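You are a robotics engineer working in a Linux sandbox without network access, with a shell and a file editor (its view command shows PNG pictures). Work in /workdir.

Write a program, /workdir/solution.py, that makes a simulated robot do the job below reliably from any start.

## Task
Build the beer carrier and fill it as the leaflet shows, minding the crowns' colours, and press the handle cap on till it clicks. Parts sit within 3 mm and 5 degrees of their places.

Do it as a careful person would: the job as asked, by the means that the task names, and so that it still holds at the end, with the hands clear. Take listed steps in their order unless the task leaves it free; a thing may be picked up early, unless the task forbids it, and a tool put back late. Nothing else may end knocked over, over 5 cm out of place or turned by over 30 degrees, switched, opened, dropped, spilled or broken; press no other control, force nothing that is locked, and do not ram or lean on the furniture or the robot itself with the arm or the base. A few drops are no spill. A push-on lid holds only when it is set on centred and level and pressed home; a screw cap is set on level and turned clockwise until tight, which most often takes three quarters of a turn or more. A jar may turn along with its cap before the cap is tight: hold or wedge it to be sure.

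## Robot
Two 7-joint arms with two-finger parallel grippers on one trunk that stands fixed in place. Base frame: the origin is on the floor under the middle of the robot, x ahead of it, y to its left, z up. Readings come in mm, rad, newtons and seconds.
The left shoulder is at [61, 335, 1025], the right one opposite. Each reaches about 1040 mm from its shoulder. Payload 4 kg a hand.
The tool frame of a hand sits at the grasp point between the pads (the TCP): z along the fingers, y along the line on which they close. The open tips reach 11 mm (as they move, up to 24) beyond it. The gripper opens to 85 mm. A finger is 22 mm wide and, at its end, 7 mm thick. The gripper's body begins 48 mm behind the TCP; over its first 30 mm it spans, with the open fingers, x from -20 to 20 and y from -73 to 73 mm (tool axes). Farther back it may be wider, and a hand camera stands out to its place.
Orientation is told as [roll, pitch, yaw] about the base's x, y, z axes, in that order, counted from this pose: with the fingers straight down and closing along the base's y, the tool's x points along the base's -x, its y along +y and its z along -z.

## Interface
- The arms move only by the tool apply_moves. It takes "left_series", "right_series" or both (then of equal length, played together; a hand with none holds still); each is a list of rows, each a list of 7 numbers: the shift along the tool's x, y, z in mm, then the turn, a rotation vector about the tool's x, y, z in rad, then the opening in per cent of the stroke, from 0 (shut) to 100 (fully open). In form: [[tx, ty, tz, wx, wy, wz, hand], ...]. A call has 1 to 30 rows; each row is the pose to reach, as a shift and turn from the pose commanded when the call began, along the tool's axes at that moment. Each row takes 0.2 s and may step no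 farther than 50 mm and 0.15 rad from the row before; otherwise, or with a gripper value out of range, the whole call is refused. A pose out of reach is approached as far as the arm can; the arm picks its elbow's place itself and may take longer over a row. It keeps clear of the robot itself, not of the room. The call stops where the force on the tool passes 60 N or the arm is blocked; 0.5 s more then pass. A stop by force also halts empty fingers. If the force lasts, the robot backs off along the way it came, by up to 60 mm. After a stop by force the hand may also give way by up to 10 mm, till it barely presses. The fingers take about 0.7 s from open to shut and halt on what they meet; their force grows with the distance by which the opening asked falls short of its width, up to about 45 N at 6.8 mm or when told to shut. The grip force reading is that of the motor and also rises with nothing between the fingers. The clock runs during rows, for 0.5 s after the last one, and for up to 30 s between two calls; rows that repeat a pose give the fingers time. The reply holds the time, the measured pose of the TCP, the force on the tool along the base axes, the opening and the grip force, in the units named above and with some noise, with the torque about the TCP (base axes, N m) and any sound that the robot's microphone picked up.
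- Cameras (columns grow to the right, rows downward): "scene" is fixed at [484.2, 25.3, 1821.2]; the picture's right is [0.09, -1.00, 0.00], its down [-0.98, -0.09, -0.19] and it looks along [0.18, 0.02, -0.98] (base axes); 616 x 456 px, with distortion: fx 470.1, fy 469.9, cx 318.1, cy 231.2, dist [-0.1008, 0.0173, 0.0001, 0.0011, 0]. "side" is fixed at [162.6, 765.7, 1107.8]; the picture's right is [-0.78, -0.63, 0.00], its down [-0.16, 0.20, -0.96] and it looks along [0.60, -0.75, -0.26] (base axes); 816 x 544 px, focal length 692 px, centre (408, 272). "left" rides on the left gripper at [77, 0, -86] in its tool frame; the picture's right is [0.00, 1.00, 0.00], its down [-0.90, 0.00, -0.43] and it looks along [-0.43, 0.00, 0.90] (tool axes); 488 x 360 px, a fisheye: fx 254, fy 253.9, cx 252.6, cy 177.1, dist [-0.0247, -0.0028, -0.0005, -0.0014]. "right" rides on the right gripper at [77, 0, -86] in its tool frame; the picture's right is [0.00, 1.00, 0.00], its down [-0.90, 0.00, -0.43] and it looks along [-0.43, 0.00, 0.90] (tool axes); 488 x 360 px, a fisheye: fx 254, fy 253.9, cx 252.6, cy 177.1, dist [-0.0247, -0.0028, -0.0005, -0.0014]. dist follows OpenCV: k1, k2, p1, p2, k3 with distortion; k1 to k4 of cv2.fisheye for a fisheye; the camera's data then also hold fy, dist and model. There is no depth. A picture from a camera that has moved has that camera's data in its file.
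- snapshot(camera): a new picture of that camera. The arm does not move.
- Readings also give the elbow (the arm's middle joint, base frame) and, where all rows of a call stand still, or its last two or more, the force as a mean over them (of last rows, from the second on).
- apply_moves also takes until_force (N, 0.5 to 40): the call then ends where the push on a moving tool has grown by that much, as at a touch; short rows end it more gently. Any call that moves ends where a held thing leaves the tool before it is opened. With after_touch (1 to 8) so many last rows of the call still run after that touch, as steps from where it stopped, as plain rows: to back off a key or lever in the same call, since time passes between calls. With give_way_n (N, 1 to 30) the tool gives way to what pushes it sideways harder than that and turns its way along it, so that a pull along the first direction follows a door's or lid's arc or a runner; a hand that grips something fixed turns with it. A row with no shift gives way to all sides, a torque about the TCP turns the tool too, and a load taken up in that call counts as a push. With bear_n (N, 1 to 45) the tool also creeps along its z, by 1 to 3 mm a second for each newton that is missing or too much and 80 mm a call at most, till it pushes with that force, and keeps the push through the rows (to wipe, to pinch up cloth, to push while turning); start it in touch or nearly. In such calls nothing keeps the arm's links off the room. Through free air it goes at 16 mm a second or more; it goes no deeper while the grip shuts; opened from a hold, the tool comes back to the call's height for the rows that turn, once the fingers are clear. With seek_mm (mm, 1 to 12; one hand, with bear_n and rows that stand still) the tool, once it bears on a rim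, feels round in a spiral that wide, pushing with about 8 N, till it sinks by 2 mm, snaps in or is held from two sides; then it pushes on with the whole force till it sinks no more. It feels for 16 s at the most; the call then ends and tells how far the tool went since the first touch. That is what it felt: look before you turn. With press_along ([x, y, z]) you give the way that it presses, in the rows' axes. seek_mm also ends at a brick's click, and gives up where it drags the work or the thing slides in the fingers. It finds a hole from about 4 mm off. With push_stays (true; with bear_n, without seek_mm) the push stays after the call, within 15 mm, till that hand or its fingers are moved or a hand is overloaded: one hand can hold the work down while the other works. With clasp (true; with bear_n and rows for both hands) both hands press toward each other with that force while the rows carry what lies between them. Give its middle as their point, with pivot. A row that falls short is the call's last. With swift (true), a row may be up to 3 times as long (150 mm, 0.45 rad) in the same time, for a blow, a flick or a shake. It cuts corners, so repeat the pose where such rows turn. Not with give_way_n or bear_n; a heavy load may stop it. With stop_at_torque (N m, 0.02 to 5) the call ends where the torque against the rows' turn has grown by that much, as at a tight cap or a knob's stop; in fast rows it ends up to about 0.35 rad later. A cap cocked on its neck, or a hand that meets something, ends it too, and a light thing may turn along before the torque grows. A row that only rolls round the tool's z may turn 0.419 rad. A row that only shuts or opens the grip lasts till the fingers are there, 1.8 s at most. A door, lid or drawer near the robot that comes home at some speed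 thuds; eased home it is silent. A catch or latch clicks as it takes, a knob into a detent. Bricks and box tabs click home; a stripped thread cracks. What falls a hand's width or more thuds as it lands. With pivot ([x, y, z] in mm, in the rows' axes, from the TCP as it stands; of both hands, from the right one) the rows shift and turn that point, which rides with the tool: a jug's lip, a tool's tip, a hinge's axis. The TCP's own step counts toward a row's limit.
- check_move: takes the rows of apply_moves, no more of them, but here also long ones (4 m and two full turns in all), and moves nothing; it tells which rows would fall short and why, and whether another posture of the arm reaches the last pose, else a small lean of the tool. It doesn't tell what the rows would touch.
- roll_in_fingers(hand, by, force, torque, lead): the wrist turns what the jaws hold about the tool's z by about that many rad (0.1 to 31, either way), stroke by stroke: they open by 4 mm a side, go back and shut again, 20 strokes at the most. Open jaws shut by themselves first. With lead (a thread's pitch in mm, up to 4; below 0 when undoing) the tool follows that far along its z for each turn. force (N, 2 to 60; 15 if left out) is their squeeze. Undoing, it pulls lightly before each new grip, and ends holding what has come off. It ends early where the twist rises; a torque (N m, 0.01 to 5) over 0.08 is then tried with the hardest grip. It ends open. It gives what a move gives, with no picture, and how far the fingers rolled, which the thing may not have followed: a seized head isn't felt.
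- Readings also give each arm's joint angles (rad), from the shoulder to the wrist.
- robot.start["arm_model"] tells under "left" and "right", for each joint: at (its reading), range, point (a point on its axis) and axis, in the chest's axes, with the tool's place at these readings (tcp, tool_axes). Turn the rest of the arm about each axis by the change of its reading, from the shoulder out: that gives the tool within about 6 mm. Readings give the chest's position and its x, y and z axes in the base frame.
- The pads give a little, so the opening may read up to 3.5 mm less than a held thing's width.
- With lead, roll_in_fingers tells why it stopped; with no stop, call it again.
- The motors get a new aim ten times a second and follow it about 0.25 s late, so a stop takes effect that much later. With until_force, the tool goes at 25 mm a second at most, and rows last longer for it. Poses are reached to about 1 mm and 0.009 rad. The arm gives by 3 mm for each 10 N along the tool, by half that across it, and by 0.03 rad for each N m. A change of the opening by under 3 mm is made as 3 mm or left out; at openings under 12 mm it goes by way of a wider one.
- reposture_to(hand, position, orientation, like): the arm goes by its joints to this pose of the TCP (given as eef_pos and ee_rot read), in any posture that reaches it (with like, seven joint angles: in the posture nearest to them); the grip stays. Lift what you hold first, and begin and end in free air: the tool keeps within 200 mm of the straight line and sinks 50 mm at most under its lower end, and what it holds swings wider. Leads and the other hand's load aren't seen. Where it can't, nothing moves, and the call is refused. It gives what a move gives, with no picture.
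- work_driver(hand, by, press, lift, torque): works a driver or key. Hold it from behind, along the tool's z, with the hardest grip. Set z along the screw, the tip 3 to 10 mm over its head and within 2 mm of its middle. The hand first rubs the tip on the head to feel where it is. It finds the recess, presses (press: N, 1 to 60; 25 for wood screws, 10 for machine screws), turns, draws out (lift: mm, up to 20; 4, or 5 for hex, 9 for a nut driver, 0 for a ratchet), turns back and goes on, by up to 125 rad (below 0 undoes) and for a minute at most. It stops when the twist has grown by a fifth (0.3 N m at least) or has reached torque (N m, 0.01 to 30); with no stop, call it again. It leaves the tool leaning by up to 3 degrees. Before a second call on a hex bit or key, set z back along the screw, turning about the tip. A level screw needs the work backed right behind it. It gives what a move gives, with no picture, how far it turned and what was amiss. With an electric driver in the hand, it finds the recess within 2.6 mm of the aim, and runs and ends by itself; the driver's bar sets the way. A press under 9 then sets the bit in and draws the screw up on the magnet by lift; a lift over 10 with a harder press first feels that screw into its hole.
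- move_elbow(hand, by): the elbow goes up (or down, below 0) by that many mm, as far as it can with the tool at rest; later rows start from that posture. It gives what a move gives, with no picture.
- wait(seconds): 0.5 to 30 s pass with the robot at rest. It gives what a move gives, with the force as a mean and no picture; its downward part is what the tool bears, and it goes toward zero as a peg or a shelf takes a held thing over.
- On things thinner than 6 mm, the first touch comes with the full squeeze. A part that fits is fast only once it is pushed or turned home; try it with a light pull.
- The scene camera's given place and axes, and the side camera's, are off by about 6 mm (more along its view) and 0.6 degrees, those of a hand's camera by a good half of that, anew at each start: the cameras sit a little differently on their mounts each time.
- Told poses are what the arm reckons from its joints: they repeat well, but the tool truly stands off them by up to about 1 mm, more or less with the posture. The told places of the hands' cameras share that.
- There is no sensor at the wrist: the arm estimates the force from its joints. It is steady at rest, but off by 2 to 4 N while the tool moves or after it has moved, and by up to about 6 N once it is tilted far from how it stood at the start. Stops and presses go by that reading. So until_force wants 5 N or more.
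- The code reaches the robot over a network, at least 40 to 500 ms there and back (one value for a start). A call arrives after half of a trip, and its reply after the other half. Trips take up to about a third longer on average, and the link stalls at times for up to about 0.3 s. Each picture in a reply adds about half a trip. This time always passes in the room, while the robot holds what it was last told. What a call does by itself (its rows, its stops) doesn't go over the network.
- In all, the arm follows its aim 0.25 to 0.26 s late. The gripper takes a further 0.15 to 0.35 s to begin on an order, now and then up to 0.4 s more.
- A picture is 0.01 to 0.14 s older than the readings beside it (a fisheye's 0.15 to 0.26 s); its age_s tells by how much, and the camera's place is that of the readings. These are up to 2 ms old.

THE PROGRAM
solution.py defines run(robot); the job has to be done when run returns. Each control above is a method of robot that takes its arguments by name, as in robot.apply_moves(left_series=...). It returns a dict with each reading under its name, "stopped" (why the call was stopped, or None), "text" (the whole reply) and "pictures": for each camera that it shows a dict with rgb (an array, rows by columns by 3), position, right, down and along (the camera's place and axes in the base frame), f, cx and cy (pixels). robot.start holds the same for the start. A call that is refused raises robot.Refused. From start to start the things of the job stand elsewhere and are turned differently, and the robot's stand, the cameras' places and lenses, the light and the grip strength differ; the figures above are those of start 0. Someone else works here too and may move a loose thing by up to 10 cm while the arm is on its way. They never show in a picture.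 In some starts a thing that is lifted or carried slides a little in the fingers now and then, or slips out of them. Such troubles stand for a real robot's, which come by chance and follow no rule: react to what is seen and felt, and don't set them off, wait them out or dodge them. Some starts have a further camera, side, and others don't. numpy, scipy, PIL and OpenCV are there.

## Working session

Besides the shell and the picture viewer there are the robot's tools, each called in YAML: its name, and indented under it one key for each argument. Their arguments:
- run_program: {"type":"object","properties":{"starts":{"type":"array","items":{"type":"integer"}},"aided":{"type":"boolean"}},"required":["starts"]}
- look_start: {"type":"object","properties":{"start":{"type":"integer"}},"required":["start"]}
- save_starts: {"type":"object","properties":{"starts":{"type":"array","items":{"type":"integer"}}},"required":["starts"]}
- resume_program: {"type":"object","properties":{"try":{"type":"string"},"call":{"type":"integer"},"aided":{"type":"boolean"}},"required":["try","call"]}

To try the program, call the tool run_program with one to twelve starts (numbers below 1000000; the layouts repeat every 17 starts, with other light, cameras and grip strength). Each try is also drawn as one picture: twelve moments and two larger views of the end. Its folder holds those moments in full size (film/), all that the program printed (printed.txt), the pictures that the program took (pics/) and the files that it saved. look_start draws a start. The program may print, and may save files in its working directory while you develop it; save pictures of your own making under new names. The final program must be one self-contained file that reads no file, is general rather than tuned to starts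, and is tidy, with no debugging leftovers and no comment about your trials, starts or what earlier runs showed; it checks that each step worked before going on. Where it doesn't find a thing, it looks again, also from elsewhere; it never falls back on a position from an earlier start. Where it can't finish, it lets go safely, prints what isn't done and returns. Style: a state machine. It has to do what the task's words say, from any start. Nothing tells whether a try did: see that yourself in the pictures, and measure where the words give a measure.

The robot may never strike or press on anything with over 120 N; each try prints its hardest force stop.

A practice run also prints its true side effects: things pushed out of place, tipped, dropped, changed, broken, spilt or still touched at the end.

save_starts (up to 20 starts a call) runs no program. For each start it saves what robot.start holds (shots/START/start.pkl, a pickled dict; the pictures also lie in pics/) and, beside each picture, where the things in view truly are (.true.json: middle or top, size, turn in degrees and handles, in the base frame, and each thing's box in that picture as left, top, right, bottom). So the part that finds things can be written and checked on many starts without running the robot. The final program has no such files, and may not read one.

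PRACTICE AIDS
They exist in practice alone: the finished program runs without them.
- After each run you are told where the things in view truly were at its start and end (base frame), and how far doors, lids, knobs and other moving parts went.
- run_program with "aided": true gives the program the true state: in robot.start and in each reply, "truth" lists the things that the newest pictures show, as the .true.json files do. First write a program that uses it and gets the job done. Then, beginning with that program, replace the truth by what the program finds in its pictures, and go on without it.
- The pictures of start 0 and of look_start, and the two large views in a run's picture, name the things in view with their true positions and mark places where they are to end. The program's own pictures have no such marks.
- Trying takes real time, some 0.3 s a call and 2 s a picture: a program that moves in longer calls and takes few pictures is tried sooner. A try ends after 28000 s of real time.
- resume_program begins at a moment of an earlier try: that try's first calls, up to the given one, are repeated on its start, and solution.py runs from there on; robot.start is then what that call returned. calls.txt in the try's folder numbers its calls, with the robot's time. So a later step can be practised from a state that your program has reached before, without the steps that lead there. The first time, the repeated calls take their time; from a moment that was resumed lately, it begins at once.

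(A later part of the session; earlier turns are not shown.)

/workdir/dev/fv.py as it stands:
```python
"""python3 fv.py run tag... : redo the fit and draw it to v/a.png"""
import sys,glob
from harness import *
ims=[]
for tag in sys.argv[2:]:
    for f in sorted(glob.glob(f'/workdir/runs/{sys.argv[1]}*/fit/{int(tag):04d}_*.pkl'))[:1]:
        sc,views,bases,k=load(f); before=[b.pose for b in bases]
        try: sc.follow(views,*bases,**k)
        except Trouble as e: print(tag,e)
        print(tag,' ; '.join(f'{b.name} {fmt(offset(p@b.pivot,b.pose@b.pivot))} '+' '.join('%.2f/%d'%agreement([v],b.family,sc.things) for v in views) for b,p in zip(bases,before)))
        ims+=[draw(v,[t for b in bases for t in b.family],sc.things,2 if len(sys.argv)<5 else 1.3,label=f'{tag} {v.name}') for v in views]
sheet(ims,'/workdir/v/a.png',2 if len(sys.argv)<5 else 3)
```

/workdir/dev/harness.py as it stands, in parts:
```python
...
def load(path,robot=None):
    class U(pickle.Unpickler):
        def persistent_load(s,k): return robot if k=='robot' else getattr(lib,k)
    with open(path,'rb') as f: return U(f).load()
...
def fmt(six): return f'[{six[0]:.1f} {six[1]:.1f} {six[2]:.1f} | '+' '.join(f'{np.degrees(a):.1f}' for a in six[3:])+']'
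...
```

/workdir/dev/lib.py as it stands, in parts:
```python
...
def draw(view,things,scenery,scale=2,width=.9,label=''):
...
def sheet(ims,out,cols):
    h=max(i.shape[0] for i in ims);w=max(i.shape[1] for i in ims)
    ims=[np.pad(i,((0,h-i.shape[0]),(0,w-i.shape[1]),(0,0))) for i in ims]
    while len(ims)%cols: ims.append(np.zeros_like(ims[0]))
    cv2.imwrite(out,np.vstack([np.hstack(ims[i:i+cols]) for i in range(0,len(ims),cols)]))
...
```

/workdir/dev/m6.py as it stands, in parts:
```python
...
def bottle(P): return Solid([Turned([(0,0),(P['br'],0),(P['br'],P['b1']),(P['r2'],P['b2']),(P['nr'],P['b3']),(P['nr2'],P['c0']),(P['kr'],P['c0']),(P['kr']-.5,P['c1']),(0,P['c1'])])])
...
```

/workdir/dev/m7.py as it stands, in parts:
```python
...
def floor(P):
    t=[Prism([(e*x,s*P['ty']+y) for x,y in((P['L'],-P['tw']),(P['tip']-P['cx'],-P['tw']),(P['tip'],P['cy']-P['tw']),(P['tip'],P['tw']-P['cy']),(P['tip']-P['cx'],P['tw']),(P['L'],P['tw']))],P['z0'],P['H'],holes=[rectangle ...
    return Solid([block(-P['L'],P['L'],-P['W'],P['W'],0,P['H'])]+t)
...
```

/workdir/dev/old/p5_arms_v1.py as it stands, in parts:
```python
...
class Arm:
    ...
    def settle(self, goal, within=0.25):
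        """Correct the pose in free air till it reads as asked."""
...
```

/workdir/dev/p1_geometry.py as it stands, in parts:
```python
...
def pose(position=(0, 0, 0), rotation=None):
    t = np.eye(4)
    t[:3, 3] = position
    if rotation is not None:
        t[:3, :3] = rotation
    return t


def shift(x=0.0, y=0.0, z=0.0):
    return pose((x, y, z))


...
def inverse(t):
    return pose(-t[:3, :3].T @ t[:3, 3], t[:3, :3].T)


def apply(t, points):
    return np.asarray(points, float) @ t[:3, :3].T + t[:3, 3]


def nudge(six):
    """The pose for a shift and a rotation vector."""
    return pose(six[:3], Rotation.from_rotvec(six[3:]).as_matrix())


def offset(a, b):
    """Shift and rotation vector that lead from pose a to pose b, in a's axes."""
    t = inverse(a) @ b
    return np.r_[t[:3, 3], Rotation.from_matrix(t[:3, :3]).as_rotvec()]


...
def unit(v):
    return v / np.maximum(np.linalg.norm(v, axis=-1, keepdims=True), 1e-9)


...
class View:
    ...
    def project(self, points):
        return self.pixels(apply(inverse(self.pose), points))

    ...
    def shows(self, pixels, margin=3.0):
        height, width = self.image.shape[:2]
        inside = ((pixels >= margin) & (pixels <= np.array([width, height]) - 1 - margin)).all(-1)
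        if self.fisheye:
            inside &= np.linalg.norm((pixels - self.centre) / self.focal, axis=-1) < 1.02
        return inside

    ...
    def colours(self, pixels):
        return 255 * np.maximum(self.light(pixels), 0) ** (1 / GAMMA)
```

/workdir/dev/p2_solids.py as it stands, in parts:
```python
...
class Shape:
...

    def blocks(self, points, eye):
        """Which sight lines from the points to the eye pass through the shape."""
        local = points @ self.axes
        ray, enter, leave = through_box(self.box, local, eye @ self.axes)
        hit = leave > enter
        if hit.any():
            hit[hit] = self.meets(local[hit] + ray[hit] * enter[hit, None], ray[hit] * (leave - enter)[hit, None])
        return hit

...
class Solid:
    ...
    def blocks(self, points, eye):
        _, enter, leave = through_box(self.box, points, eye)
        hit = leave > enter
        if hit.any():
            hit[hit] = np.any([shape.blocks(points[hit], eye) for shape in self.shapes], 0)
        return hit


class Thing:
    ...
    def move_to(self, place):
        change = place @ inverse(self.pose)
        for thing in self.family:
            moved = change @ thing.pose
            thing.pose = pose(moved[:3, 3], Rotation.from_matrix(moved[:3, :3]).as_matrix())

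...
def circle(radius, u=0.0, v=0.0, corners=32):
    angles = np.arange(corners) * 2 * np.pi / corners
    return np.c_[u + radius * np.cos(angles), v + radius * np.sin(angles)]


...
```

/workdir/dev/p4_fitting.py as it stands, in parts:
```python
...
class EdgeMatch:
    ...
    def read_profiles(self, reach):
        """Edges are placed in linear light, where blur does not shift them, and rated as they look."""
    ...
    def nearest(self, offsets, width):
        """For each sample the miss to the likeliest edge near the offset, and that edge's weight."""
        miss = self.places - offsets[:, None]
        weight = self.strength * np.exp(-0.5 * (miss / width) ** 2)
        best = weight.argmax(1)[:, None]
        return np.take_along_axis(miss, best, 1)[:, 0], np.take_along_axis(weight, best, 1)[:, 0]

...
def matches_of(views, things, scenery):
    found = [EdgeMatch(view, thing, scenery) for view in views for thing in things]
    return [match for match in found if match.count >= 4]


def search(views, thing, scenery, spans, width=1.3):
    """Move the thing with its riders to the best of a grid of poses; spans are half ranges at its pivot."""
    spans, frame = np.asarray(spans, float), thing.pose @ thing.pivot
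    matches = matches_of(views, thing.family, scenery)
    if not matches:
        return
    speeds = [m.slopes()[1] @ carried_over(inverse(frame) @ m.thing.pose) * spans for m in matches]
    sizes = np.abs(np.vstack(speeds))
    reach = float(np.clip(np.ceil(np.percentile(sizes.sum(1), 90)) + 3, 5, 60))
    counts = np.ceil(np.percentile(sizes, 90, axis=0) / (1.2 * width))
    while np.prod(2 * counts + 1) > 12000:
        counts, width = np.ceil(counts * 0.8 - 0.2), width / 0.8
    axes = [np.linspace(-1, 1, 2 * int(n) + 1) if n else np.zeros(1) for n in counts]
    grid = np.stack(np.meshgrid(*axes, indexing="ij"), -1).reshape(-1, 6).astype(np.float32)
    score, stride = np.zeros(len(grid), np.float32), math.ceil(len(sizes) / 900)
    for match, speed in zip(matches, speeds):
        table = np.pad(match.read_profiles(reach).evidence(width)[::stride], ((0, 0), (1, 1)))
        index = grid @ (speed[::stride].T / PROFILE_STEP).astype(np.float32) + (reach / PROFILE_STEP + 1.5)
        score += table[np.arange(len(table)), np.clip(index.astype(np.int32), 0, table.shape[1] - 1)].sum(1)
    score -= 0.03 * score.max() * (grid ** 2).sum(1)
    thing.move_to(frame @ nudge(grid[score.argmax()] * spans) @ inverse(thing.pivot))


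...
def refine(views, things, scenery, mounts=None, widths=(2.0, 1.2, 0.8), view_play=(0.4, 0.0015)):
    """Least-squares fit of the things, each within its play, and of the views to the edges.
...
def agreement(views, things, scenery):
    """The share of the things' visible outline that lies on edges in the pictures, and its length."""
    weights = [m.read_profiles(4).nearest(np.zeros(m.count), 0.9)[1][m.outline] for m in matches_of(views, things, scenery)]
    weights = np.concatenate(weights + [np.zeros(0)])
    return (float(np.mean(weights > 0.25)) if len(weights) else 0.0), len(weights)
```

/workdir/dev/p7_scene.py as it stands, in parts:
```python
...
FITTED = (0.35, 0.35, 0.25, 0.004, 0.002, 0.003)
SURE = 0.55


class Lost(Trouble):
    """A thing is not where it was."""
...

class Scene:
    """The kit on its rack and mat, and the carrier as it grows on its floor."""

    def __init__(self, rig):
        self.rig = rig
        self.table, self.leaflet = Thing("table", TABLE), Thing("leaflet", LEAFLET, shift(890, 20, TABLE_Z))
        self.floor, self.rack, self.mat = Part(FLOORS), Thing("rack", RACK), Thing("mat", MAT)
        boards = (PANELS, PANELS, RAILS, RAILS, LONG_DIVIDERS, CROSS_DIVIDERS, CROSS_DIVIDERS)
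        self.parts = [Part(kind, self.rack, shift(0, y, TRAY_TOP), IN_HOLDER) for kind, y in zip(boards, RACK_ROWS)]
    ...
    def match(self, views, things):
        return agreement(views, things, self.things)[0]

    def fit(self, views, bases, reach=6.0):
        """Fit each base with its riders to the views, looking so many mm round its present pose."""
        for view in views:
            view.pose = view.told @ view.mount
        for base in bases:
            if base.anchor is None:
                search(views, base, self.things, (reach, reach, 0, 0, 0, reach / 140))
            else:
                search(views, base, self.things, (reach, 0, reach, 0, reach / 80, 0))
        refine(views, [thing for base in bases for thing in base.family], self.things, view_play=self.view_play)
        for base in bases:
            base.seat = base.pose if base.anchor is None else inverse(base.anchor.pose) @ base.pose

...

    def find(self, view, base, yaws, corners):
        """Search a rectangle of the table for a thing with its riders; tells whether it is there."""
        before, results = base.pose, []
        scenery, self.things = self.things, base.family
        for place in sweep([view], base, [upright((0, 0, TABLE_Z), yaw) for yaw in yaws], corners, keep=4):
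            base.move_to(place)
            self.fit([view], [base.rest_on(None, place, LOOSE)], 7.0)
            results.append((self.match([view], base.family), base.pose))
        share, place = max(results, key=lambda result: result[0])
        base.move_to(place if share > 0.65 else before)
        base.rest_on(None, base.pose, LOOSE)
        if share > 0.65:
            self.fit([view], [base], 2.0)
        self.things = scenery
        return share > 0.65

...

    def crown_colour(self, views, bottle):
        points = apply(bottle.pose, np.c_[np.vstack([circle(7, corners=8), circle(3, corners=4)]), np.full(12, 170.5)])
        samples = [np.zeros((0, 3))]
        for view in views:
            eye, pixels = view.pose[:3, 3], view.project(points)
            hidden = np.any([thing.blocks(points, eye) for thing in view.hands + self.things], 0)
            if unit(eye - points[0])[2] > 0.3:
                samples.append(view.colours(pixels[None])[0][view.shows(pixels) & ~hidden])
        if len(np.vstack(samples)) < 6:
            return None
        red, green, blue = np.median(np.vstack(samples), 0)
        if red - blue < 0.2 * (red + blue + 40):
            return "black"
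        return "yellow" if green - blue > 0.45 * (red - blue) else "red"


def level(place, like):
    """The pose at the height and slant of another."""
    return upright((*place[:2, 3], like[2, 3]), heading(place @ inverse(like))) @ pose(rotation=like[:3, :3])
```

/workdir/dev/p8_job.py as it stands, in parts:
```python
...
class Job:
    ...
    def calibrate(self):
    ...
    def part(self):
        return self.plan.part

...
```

View /workdir/start0/pics/000_side.png

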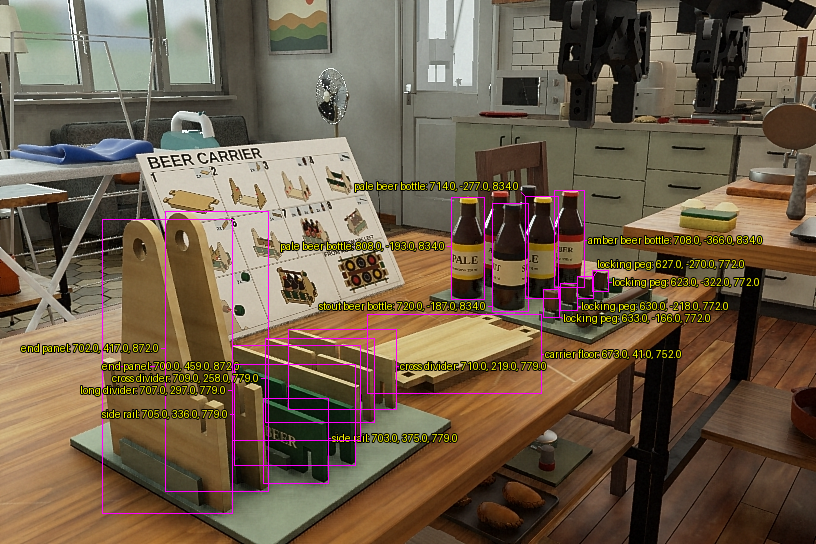

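```bash
cd /workdir; tail -32 runs/007_start2/log.txt | cut -c1-260; cd dev; python3 fv.py 007_start2 356; tail -12 ../runs/007_start0/log.txt | cut -c1-260
```

```text
== release @332 t662 right cross divider
  #333 apply l t663 [570.7  -0.  834.2] F [3.0, 2.3, 0.0] M [-0.27, 0.35, -0.1] gap 22.1 rows 2 [0. 0. 0.]  
  #334 apply l t665 [551.   -0.6 875.2] F [3.5, 1.6, 0.3] M [-0.06, 0.35, -0.1] gap 22.1 rows 6 [ -0.  -0. -45.]  
== check @334 t665 right cross divider
  #335 repos r t666 [458.3  32.1 857.6] F [0.5, -1.1, 3.5] M [-0.1, 0.44, -0.09] gap 85.1   
  FIT 0338_44 floor moved [0.1 -0.3 -0.1 | 0.0 -0.0 0.0] 0.94/581 0.95/507 cpu 0.4
  placed right cross divider [0.0 0.1 -0.4 | 0.3 -0.1 0.1] floor [606.36  33.14 739.66] rpy [0.   0.1  0.84]
== choose @338 t667 
  plan left cross divider left part 5 grip 4 cost 1.2
== fetch @338 t667 left cross divider
  #339 repos l t670 [534.2 130.4 982.2] F [3.1, -0.2, -1.1] M [0.04, 0.33, -0.12] gap 22.1   
  #340 repos l t672 [556.1 196.  975.7] F [2.5, 0.2, 0.4] M [-0.07, 0.37, -0.11] gap 22.1   
  #341 repos l t673 [636.9 261.3 849.3] F [3.8, -0.1, -0.7] M [-0.01, 0.22, -0.02] gap 22.1   
  FIT 0343_45 rack moved [-0.0 0.4 -0.1 | 0.0 0.0 -0.1] 0.97/288 cpu 0.1
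  #344 apply l t677 [658.3 261.1 804.5] F [1.9, 1.1, -0.9] M [-0.18, 0.18, 0.05] gap 22.1 rows 9 [ 0.1 -0.4 50.1] {'until_force': 12} 
  #345 apply l t679 [658.1 261.1 804.5] F [2.1, 1.1, -1.0] M [-0.18, 0.22, 0.05] gap 5.9 rows 2 [0. 0. 0.]  
  #346 apply l t682 [658.3 261.4 879.4] F [1.6, 1.6, -1.3] M [-0.12, 0.13, -0.08] gap 5.9 rows 10 [ 31.6  -0.7 -68. ] {'until_force': 30} 
== carry @346 t682 left cross divider
  #347 repos r t689 [ 354.3 -199.1 1098.4] F [0.7, -1.1, -0.5] M [0.12, 0.14, 0.01] gap 85.1   
  #348 repos r t691 [ 370.  -430.3 1099.6] F [-0.6, 1.1, 2.1] M [-0.2, 0.17, -0.13] gap 85.1   
  #349 repos l t695 [ 463.2  163.2 1091.9] F [1.7, 1.9, -0.5] M [-0.23, 0.22, 0.03] gap 5.9   
  #350 repos l t697 [ 570.3   65.7 1018.9] F [3.2, 1.1, -0.4] M [-0.2, 0.39, 0.03] gap 5.9   
  #351 repos l t699 [569.7  65.3 903.9] F [1.9, 1.2, -1.5] M [-0.09, 0.37, -0.1] gap 5.9   
== align @351 t699 left cross divider
  #352 repos r t705 [436.5 -84.  947.1] F [2.1, -0.6, 1.7] M [-0.05, 0.45, -0.08] gap 85.1   
  #353 repos r t708 [458.5  31.7 857. ] F [2.2, -2.7, 3.7] M [-0.16, 0.85, 0.17] gap 85.1   
  FIT 0356_46 floor moved [-0.3 0.3 0.1 | 0.0 0.0 -0.0] 0.94/566 0.94/614 ; cross divider moved [3.1 0.3 2.0 | 0.2 0.2 0.3] 0.96/70 0.91/53 cpu 0.4
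  #357 apply l t710 [566.1  66.3 904.5] F [2.3, 2.2, -1.1] M [-0.33, 0.19, -0.2] gap 5.9 rows 1 [-3.3 -0.5 -2.3] {'until_force': 10} 
== lower @357 t710 left cross divider
  #358 apply l t715 [565.9  65.9 865.5] F [4.0, 0.5, 0.6] M [0.06, 0.49, 0.06] gap 5.9 rows 28 [-28.8  -0.3  62.7] {'until_force': 10} STOP stopped in row 20 (left hand): the force on the tool changed by as much as was asked; the 
  short [ 0.21 -0.43 28.91]
PRINT lower: the cross divider does not go down into its seat
356 floor [-0.3 0.3 0.1 | 0.0 0.0 -0.0] 0.94/566 0.94/614 ; cross divider [3.1 0.3 2.0 | 0.2 0.2 0.3] 0.96/70 0.91/53
  #58 repos r t154 [ 308.9 -196.7  954.7] F [1.3, 1.1, 1.7] M [-0.01, 0.32, -0.2] gap 0.0   
  #59 repos r t157 [589.2  36.7 810.4] F [-1.1, -0.8, 0.4] M [-0.05, 0.13, 0.34] gap 0.0   
  FIT 0061_12 floor moved [-0.2 -0.3 0.3 | 0.0 0.0 0.0] 0.90/167 cpu 0.0
  #62 apply r t160 [588.5  36.4 790.9] F [0.0, 0.4, 0.0] M [-0.15, 0.21, 0.08] gap 0.0 rows 1 [-15.6  -0.   10.9] {'until_force': 15} 
  #63 apply r t162 [588.3  36.4 786.7] F [0.7, 1.1, 4.7] M [0.05, 0.72, 0.05] gap 0.0 rows 9 [-10.6  -0.    7.5] {'until_force': 8} STOP stopped in row 7 (right hand): the force on the tool changed by as much as was asked; the 
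  #64 apply r t163 [588.2  36.4 786.6] F [-0.2, 0.6, 7.3] M [0.03, 0.7, 0.03] gap 0.0 rows 3 [-2.  -0.   1.4]  
  FIT 0067_13 floor moved [-0.4 0.2 0.0 | 0.0 0.0 -0.1] 0.93/147 0.96/171 ; end panel moved [0.2 0.1 -0.0 | 0.0 0.1 -0.3] 1.00/113 0.98/94 cpu 0.1
  #68 apply l t166 [ 598.1 -107.3  986. ] F [0.3, 0.1, -1.3] M [0.26, 0.1, -0.03] gap 9.0 rows 1 [-0.8  0.1 -0.4] {'until_force': 10} 
  #69 apply l t167 [ 598.4 -107.   972.6] F [-1.2, 0.0, -0.8] M [0.18, -0.05, 0.03] gap 9.0 rows 3 [-4.4  0.  12.2] {'until_force': 10} 
== slide_on @69 t167 right end panel
  #70 apply l t169 [ 598.2 -107.4  971.9] F [-2.9, 0.2, 4.3] M [0.15, 0.0, 0.03] gap 9.0 rows 7 [-1.7  0.   4.7] {'until_force': 6} 
PRINT slide_on: the end panel does not meet the table
```

View /workdir/v/a.png

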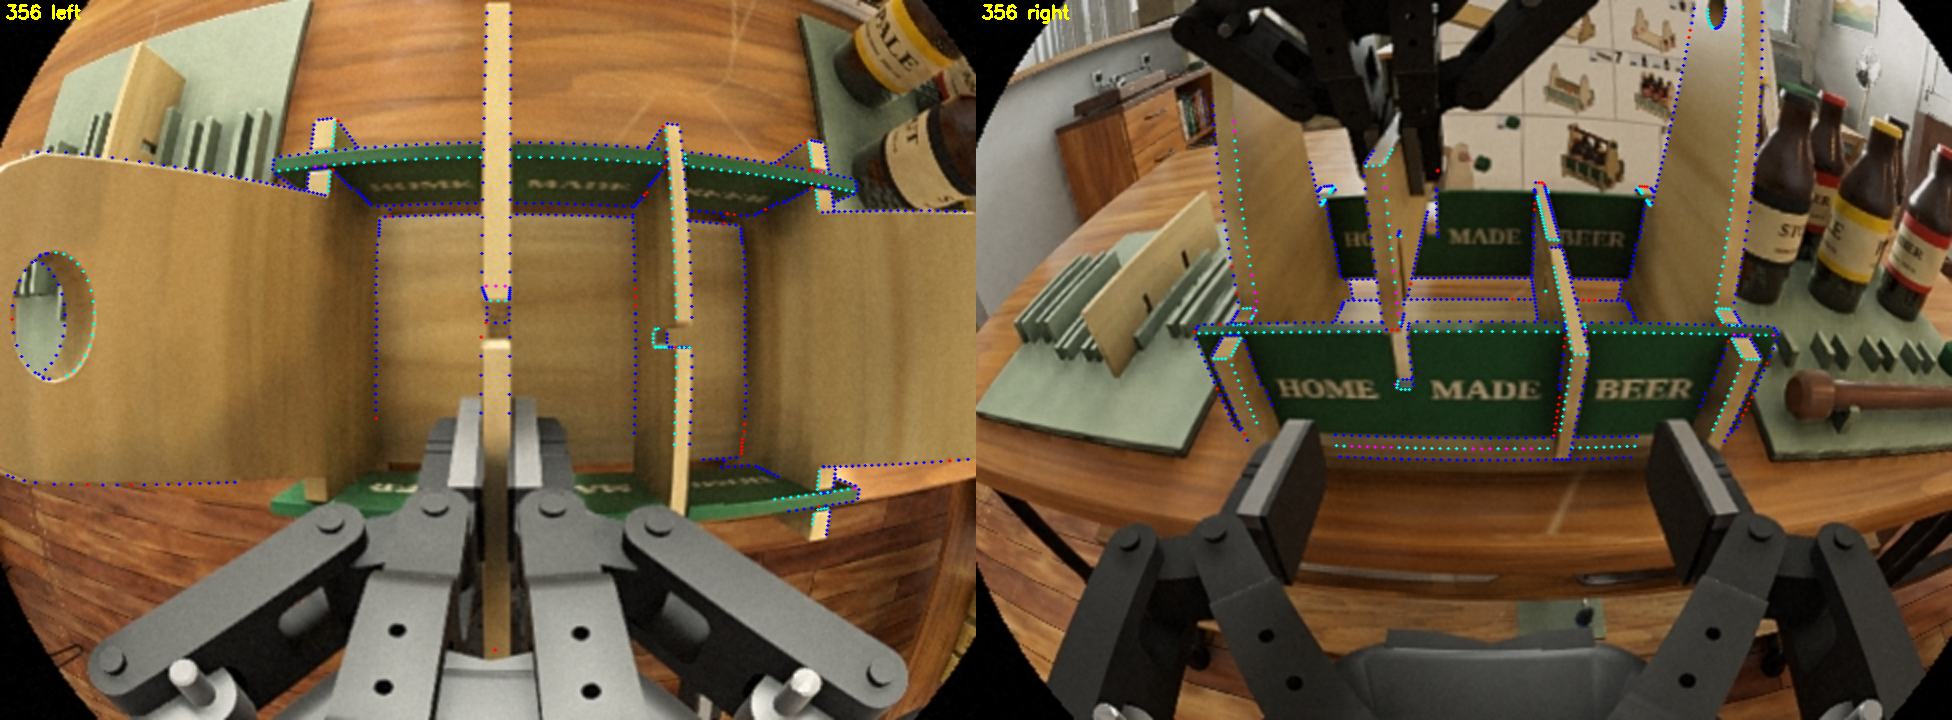

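```bash
cd /workdir/dev; cat > t6.py <<'E'
import sys,glob
from harness import *
f=sorted(glob.glob(f'/workdir/runs/{sys.argv[1]}*/fit/{int(sys.argv[2]):04d}_*.pkl'))[0]
sc,views,bases,k=load(f); part=bases[1]; p0=part.pose
sc.fit(views,bases[:1],5)
ims=[]
def total(w):
    return [ (round(float(m.read_profiles(4).nearest(np.zeros(m.count),w)[1].sum()),1),m.count) for m in matches_of(views,[part],sc.things)]
for dx in (0,-1.5,1.5,3):
  for dz in (0,2):
    part.pose=p0@part.pivot@shift(0,0,0)@inverse(part.pivot)@shift(dx,0,dz); part.seat=inverse(part.anchor.pose)@part.pose
    refine(views,[part]+sc.floor.family,sc.things)
    print(dx,dz,fmt(offset(p0,part.pose)),total(.9),total(.5))
    if (dx,dz)==(0,0): ims=[draw(v,[part],sc.things,3) for v in views]
sheet([ims[0][200:750,500:1000],ims[1][100:650,400:900]],'/workdir/v/a.png',2)
E
python3 t6.py 007_start2 356
```

```text
0 0 [0.9 -0.2 0.4 | 0.3 -0.1 0.0] [(60.0, 79), (56.7, 72)] [(49.4, 79), (50.1, 72)]
0 2 [1.0 -0.2 0.8 | 0.2 -0.3 0.0] [(59.5, 79), (55.9, 71)] [(47.0, 79), (49.5, 71)]
-1.5 0 [-1.1 -0.2 1.3 | 0.3 -0.2 0.1] [(60.3, 80), (55.3, 72)] [(44.9, 80), (44.8, 72)]
-1.5 2 [-0.9 -0.2 1.7 | 0.3 -0.4 0.1] [(59.3, 80), (53.2, 71)] [(43.2, 80), (43.6, 71)]
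1.5 0 [1.0 -0.1 0.2 | 0.3 -0.0 0.0] [(60.2, 79), (54.9, 70)] [(51.1, 79), (48.6, 70)]
1.5 2 [1.1 -0.2 0.5 | 0.2 -0.1 -0.0] [(59.6, 79), (54.9, 69)] [(49.9, 79), (48.7, 69)]
3 0 [4.1 -0.1 -0.8 | 0.3 0.1 -0.2] [(58.0, 77), (55.8, 77)] [(47.5, 77), (49.3, 77)]
3 2 [4.2 -0.1 -0.5 | 0.3 -0.1 -0.2] [(57.0, 76), (55.2, 77)] [(46.4, 76), (49.0, 77)]
```

View /workdir/v/a.png

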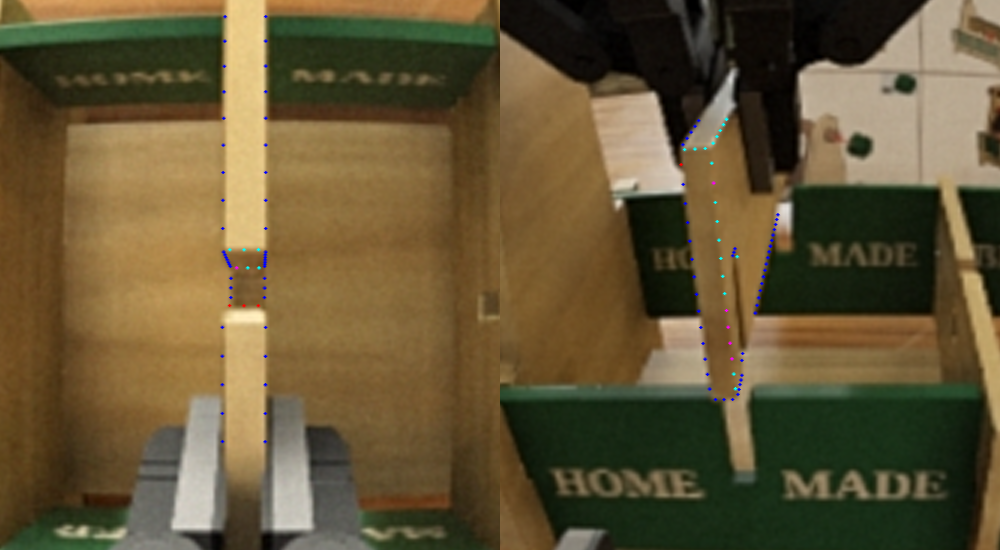

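```bash
cd /workdir/dev; cat > t7.py <<'E'
import sys,glob
from harness import *
import lib
# crown colours in the calibration views
for run in sys.argv[1:]:
    fs=sorted(glob.glob(f'/workdir/runs/{run}/fit/*.pkl'))[2:10]
    views=[load(f)[1][0] for f in fs]; sc=load(fs[-1])[0]
    for v in views: v.mount=np.eye(4)
    sc.calibrate(views); print(run,*[fmt(offset(np.eye(4),m)) for m in sc.rig.mounts.values()],'mat',sc.match(views,sc.mat.family))
    for b in [p for p in sc.parts if p.kind is BOTTLES]:
        points = apply(b.pose, np.c_[np.vstack([circle(7, corners=8), circle(3, corners=4)]), np.full(12, 170.5)]); out=[]
        for i,view in enumerate(views):
            eye, pixels = view.pose[:3, 3], view.project(points)
            hidden = np.any([thing.blocks(points, eye) for thing in view.hands + sc.things], 0); ok=view.shows(pixels)&~hidden
            if ok.sum()>3: out.append(f'{i}:{unit(eye-points[0])[2]:.2f} {np.median(view.colours(pixels[None])[0][ok],0).astype(int)}')
        print('  ',sc.crown_colour(views,b),*out)
    sheet([draw(v,sc.mat.family,sc.things,1.5,label=str(i)) for i,v in enumerate(views) if i in (2,3)],'/workdir/v/a.png',2)
E
python3 t7.py 007_start0 007_start2 007_start5
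```

```text
007_start0 [3.1 -0.3 -1.7 | -0.2 -0.2 0.1] [2.7 -3.3 3.4 | -0.4 -0.3 -0.0] mat 0.9329155915960192
   black 3:0.64 [61 56 53]
   yellow 1:-0.03 [181 161 112] 3:0.62 [227 195  64]
   red 3:0.55 [206  67  42]
   yellow 3:0.52 [222 193  77]
   red 1:-0.03 [171 129 115] 3:0.51 [202  86  67]
   black 3:0.47 [58 52 46]
007_start2 [3.2 2.6 1.7 | 0.1 -0.3 -0.1] [-0.7 2.7 -5.2 | -0.1 -0.2 -0.1] mat 0.9470098410295231
   black 1:-0.03 [116 110  99] 3:0.65 [48 44 39]
   yellow 1:-0.03 [218 204 173] 3:0.62 [211 178  57]
   red 3:0.56 [196  73  52]
   yellow 3:0.53 [205 168  27]
   red 1:-0.03 [182 150 138] 3:0.52 [194 120 109]
   black 3:0.48 [82 76 73]
007_start5 [2.6 1.0 7.0 | -0.4 0.1 0.0] [-4.3 0.3 -3.4 | -0.0 0.5 -0.1] mat 0.8909020817270624
   black 3:0.65 [164 178 180]
   black 3:0.62 [254 254 176]
   red 3:0.56 [242 115  92]
   black 3:0.53 [254 254 254]
   black 3:0.51 [252 227 226]
   black 3:0.47 [157 166 167]
```

View /workdir/v/a.png

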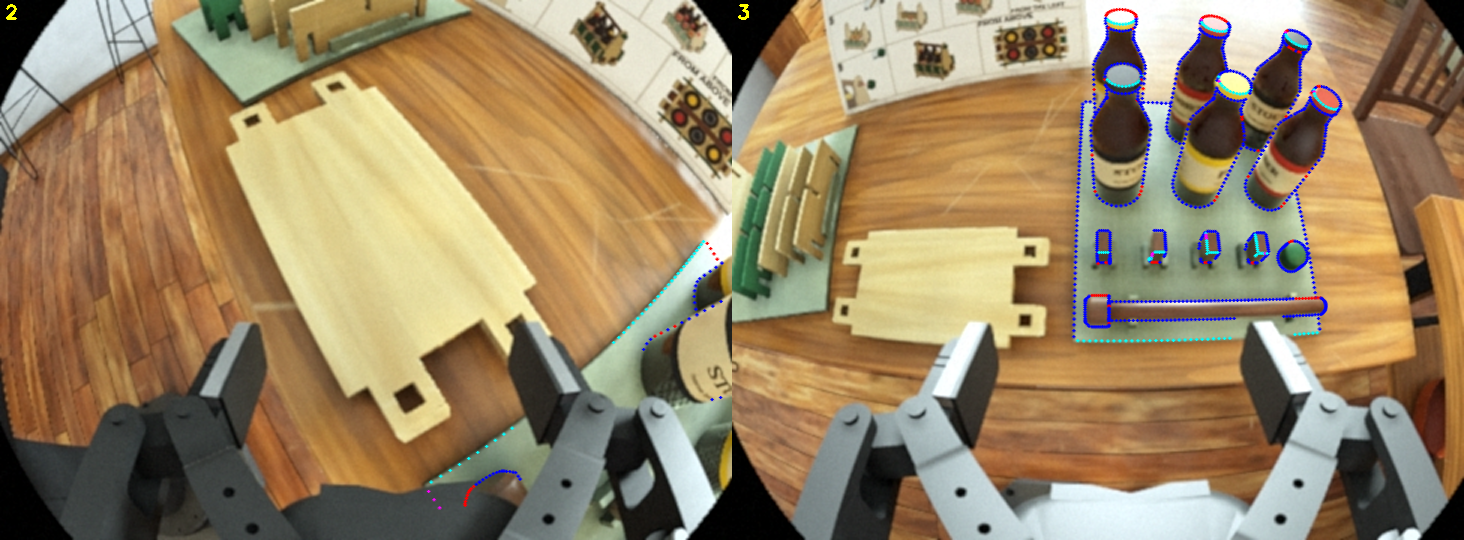

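```bash
cd /workdir/dev; cp -r /workdir/dev /workdir/dev_bak_007 2>/dev/null; python3 - <<'E'
import re
def sub(path,a,b,n=1):
    s=open(path).read(); assert s.count(a)>=1,(path,a); open(path,'w').write(s.replace(a,b,n))
# ---- fitting
sub('p4_fitting.py','''def search(views, thing, scenery, spans, width=1.3):
    """Move the thing with its riders to the best of a grid of poses; spans are half ranges at its pivot."""''','''def search(views, thing, scenery, spans, keep, width=1.3):
    """The likeliest poses of the thing with its riders on a grid; spans are half ranges at its pivot."""''')
sub('p4_fitting.py','''    if not matches:
        return
''','''    if not matches:
        return []
''')
sub('p4_fitting.py','''    thing.move_to(frame @ nudge(grid[score.argmax()] * spans) @ inverse(thing.pivot))
''','''    peaks = []
    while len(peaks) < keep and np.isfinite(score).any():
        peaks.append(grid[score.argmax()] * spans)
        score[(np.abs(grid * spans - peaks[-1]) < np.repeat((2.0, 0.025), 3)).all(1)] = -np.inf
    return [frame @ nudge(peak) @ inverse(thing.pivot) for peak in peaks]
''')
s=open('p4_fitting.py').read()
s+='''

def support(views, things, scenery):
    """How many of the things' edge samples lie on edges in the pictures, less a share of those that don't."""
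    return sum(m.read_profiles(4).nearest(np.zeros(m.count), 0.7)[1].sum() - 0.4 * m.count
               for m in matches_of(views, things, scenery))
'''
open('p4_fitting.py','w').write(s)
# ---- scene
s=open('p7_scene.py').read()
a=s.index('    def fit(self'); b=s.index('    def find(self')
s=s[:a]+'''    def settle(self, views, bases):
        """Fit the bases with their riders to the nearest edges in the views."""
        refine(views, [thing for base in bases for thing in base.family], self.things, view_play=self.view_play)
        for base in bases:
            base.put(base.pose)

    def fit(self, views, bases, reach):
        """Fit each base where it is thought to be, or within reach of that where it fits clearly better."""
        for base in bases:
            for view in views:
                view.pose = view.told @ view.mount
            held = base.anchor is not None
            spans = (reach, 0, reach, 0, reach / 80, 0) if held else (reach, reach, 0, 0, 0, reach / 140)
            before, trials = Memory(base.family), []
            for place in [base.pose] + search(views, base, self.things, spans, 4 if held else 2):
                before.restore()
                base.put(place)
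                self.settle(views, [base])
                trials.append((support(views, base.family, self.things) - (DOUBT if trials else 0), Memory(base.family)))
            max(trials, key=lambda trial: trial[0])[1].restore()
        self.settle(views, bases)

    def follow(self, views, *bases):
        """Bring the bases up to date from the views; raises Lost for one that these don't bear out."""
        before = Memory([thing for base in bases for thing in base.family])
        for reach in (6.0, 16.0):
            self.fit(views, bases, reach)
            missing = [base for base in bases if self.match(views, base.family) < SURE]
            if not missing:
                return
            before.restore()
        raise Lost(missing[0])

'''+s[b:]
s=s.replace('''SURE = 0.55
''','''SURE, DOUBT = 0.55, 3.0
''')
s=s.replace('''class Scene:''','''class Memory:
    """Where some things were at a moment."""

    def __init__(self, things):
        self.places = [(thing, thing.pose, thing.seat) for thing in things]

    def restore(self):
        for thing, place, seat in self.places:
            thing.pose, thing.seat = place, seat


class Scene:''')
a=s.index('    def crown_colour'); b=s.index('def level(')
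s=s[:a]+'''    def crown_colour(self, views, bottle):
        """Read from the top or the skirt of the crown, in the view where glare pales it least."""
        top = np.c_[np.vstack([circle(8, corners=8), circle(3, corners=4)]), np.full(12, 170.5)]
        skirt = np.c_[circle(14.8, corners=24), np.full(24, 166.0)]
        colours = []
        for view, (points, normals) in itertools.product(views, ((top, UP), (skirt, unit(skirt * (1, 1, 0))))):
            points, eye = apply(bottle.pose, points), view.pose[:3, 3]
            pixels = view.project(points)
            seen = view.shows(pixels) & ((unit(eye - points) * (normals @ bottle.pose[:3, :3].T)).sum(1) > 0.4)
            seen &= ~np.any([thing.blocks(points, eye) for thing in view.hands + self.things], 0)
            if seen.sum() >= 4:
                colours.append(np.median(view.colours(pixels[None])[0][seen], 0))
        if not colours:
            return None
        red, green, blue = max(colours, key=lambda colour: colour[0] - colour[2])
        if red - blue < 60:
            return "black"
        return "yellow" if green - blue > 0.45 * (red - blue) else "red"


'''+s[b:]
open('p7_scene.py','w').write(s)
sub('p2_solids.py','''    def blocks(self, points, eye):
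        back = inverse(self.pose)''','''    def put(self, place):
        """Move it to a place and expect it there from now on."""
        self.move_to(place)
        self.seat = self.pose if self.anchor is None else inverse(self.anchor.pose) @ self.pose

    def blocks(self, points, eye):
        back = inverse(self.pose)''')
E
cat > t8.py <<'E'
import sys,glob
from harness import *
for run in sys.argv[1:]:
  for f in sorted(glob.glob(f'/workdir/runs/{run}/fit/*.pkl')):
    sc,views,bases,k=load(f); before=[b.pose for b in bases]
    if len(bases)<2: continue
    t=time.time()
    try: sc.follow(views,*bases,**k)
    except Trouble as e: print(e)
    print(f[-11:-4],' ; '.join(f'{b.name} {fmt(offset(p@b.pivot,b.pose@b.pivot))} '+' '.join('%.2f/%d'%agreement([v],b.family,sc.things) for v in views) for b,p in zip(bases,before)),f'{time.time()-t:.1f}')
E
python3 t8.py 007_start2; sed -i 's/^    sheet.*//' t7.py; python3 t7.py 007_start5 | cut -c1-50
```

```text
0069_13 floor [-0.4 0.5 0.2 | 0.0 0.0 -0.0] 0.90/151 0.95/184 ; end panel [-0.6 0.5 -0.1 | 0.0 0.2 -0.1] 0.99/119 0.88/49 0.4
0092_16 floor [0.1 0.4 0.0 | -0.0 0.0 -0.1] 0.98/211 0.95/198 ; end panel [-0.5 0.5 -0.4 | 0.1 0.3 0.4] 0.97/119 1.00/56 0.5
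0120_19 floor [0.3 -0.2 -0.3 | 0.0 -0.0 0.3] 0.96/406 0.93/110 ; peg [-0.9 -0.1 0.4 | 0.0 0.0 -0.0] 0.75/28 0.67/27 0.6
0141_22 floor [-0.0 -0.0 -0.2 | 0.0 0.0 -0.0] 0.95/311 0.87/130 ; peg [-1.6 -0.3 -0.1 | 0.3 0.7 -0.1] 0.68/19 0.70/27 0.6
0169_25 floor [-1.1 -0.1 0.3 | -0.0 -0.1 -0.2] 0.92/170 0.97/204 ; peg [0.9 -0.0 0.4 | 0.0 -0.7 0.0] 1.00/6 1.00/19 0.5
0199_28 floor [-0.0 0.3 -0.2 | -0.1 0.1 -0.1] 0.91/107 0.94/416 ; peg [-0.6 0.1 0.4 | -0.1 -0.2 -0.0] 0.93/27 0.97/29 0.7
0226_31 floor [0.3 0.4 0.1 | -0.0 -0.1 0.2] 0.98/201 0.95/165 ; peg [0.3 0.0 -0.5 | -0.0 0.6 -0.0] 1.00/20 1.00/6 0.6
0257_34 floor [-0.2 0.5 -0.2 | -0.1 0.0 -0.1] 0.84/128 0.92/296 ; peg [0.7 0.0 -1.1 | -0.0 -1.4 0.0] 0.74/27 0.86/14 0.7
0280_37 floor [-0.4 -0.7 -0.0 | 0.0 -0.1 0.2] 0.94/198 0.97/404 ; side rail [-0.1 0.6 -0.3 | -0.2 0.3 0.0] 0.99/69 0.96/99 0.8
0306_40 floor [0.2 -0.2 -0.0 | 0.0 0.0 0.1] 0.94/294 0.97/231 ; side rail [1.2 0.2 -0.2 | 0.1 0.3 0.2] 0.98/59 0.84/186 0.9
0330_43 floor [0.7 0.5 0.0 | 0.0 0.0 0.0] 0.93/491 0.96/542 ; cross divider [0.5 0.5 -0.0 | -0.0 -0.8 -0.1] 0.96/78 0.91/54 1.1
0356_46 floor [-0.2 0.1 0.2 | 0.0 0.0 -0.0] 0.94/569 0.94/617 ; cross divider [3.6 0.4 3.2 | 0.3 -0.6 0.3] 0.96/70 0.86/58 1.2
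007_start5 [2.6 1.0 7.0 | -0.4 0.1 0.0] [-4.3 0.3 
   black 3:0.65 [164 178 180]
   yellow 3:0.62 [254 254 176]
   red 3:0.56 [242 115  92]
   yellow 3:0.53 [254 254 254]
   red 3:0.51 [252 227 226]
   black 3:0.47 [157 166 167]
```

```bash
cd /workdir/dev; cat > t6.py <<'E'
import sys,glob
from harness import *
f=sorted(glob.glob(f'/workdir/runs/{sys.argv[1]}*/fit/{int(sys.argv[2]):04d}_*.pkl'))[0]
sc,views,bases,k=load(f); part=bases[1]; p0=part.pose
sc.fit(views,bases[:1],5)
ims=[]
def total(w):
    return [ (round(float(m.read_profiles(4).nearest(np.zeros(m.count),w)[1].sum()-.4*m.count),1),m.count) for m in matches_of(views,[part],sc.things)]
for dx,dz in ((0,0),(3.6,3.2)):
    part.put(p0@shift(dx,0,dz)); sc.settle(views,[part])
    print(dx,dz,fmt(offset(p0,part.pose)),total(.7),total(1.2),[fmt(offset(v.told@v.mount,v.pose)) for v in views])
    i=[draw(v,[part],sc.things,3) for v in views]; ims+=[i[0][200:750,600:900],i[1][100:650,500:800]]
sheet(ims,'/workdir/v/a.png',4)
E
python3 t6.py 007_start2 356
```

```text
0 0 [0.9 -0.1 0.3 | 0.3 -0.1 0.0] [(24.4, 79), (26.6, 72)] [(32.9, 79), (30.8, 72)] ['[-0.5 -0.3 -0.2 | 0.0 -0.0 -0.0]', '[-0.5 0.4 -0.1 | -0.1 -0.0 -0.0]']
3.6 3.2 [3.4 -0.2 0.4 | 0.1 0.7 -0.1] [(28.2, 81), (14.1, 75)] [(34.1, 81), (21.0, 75)] ['[-0.5 0.1 -0.1 | -0.0 -0.0 -0.0]', '[-0.2 -0.1 -0.0 | 0.0 -0.0 -0.0]']
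```

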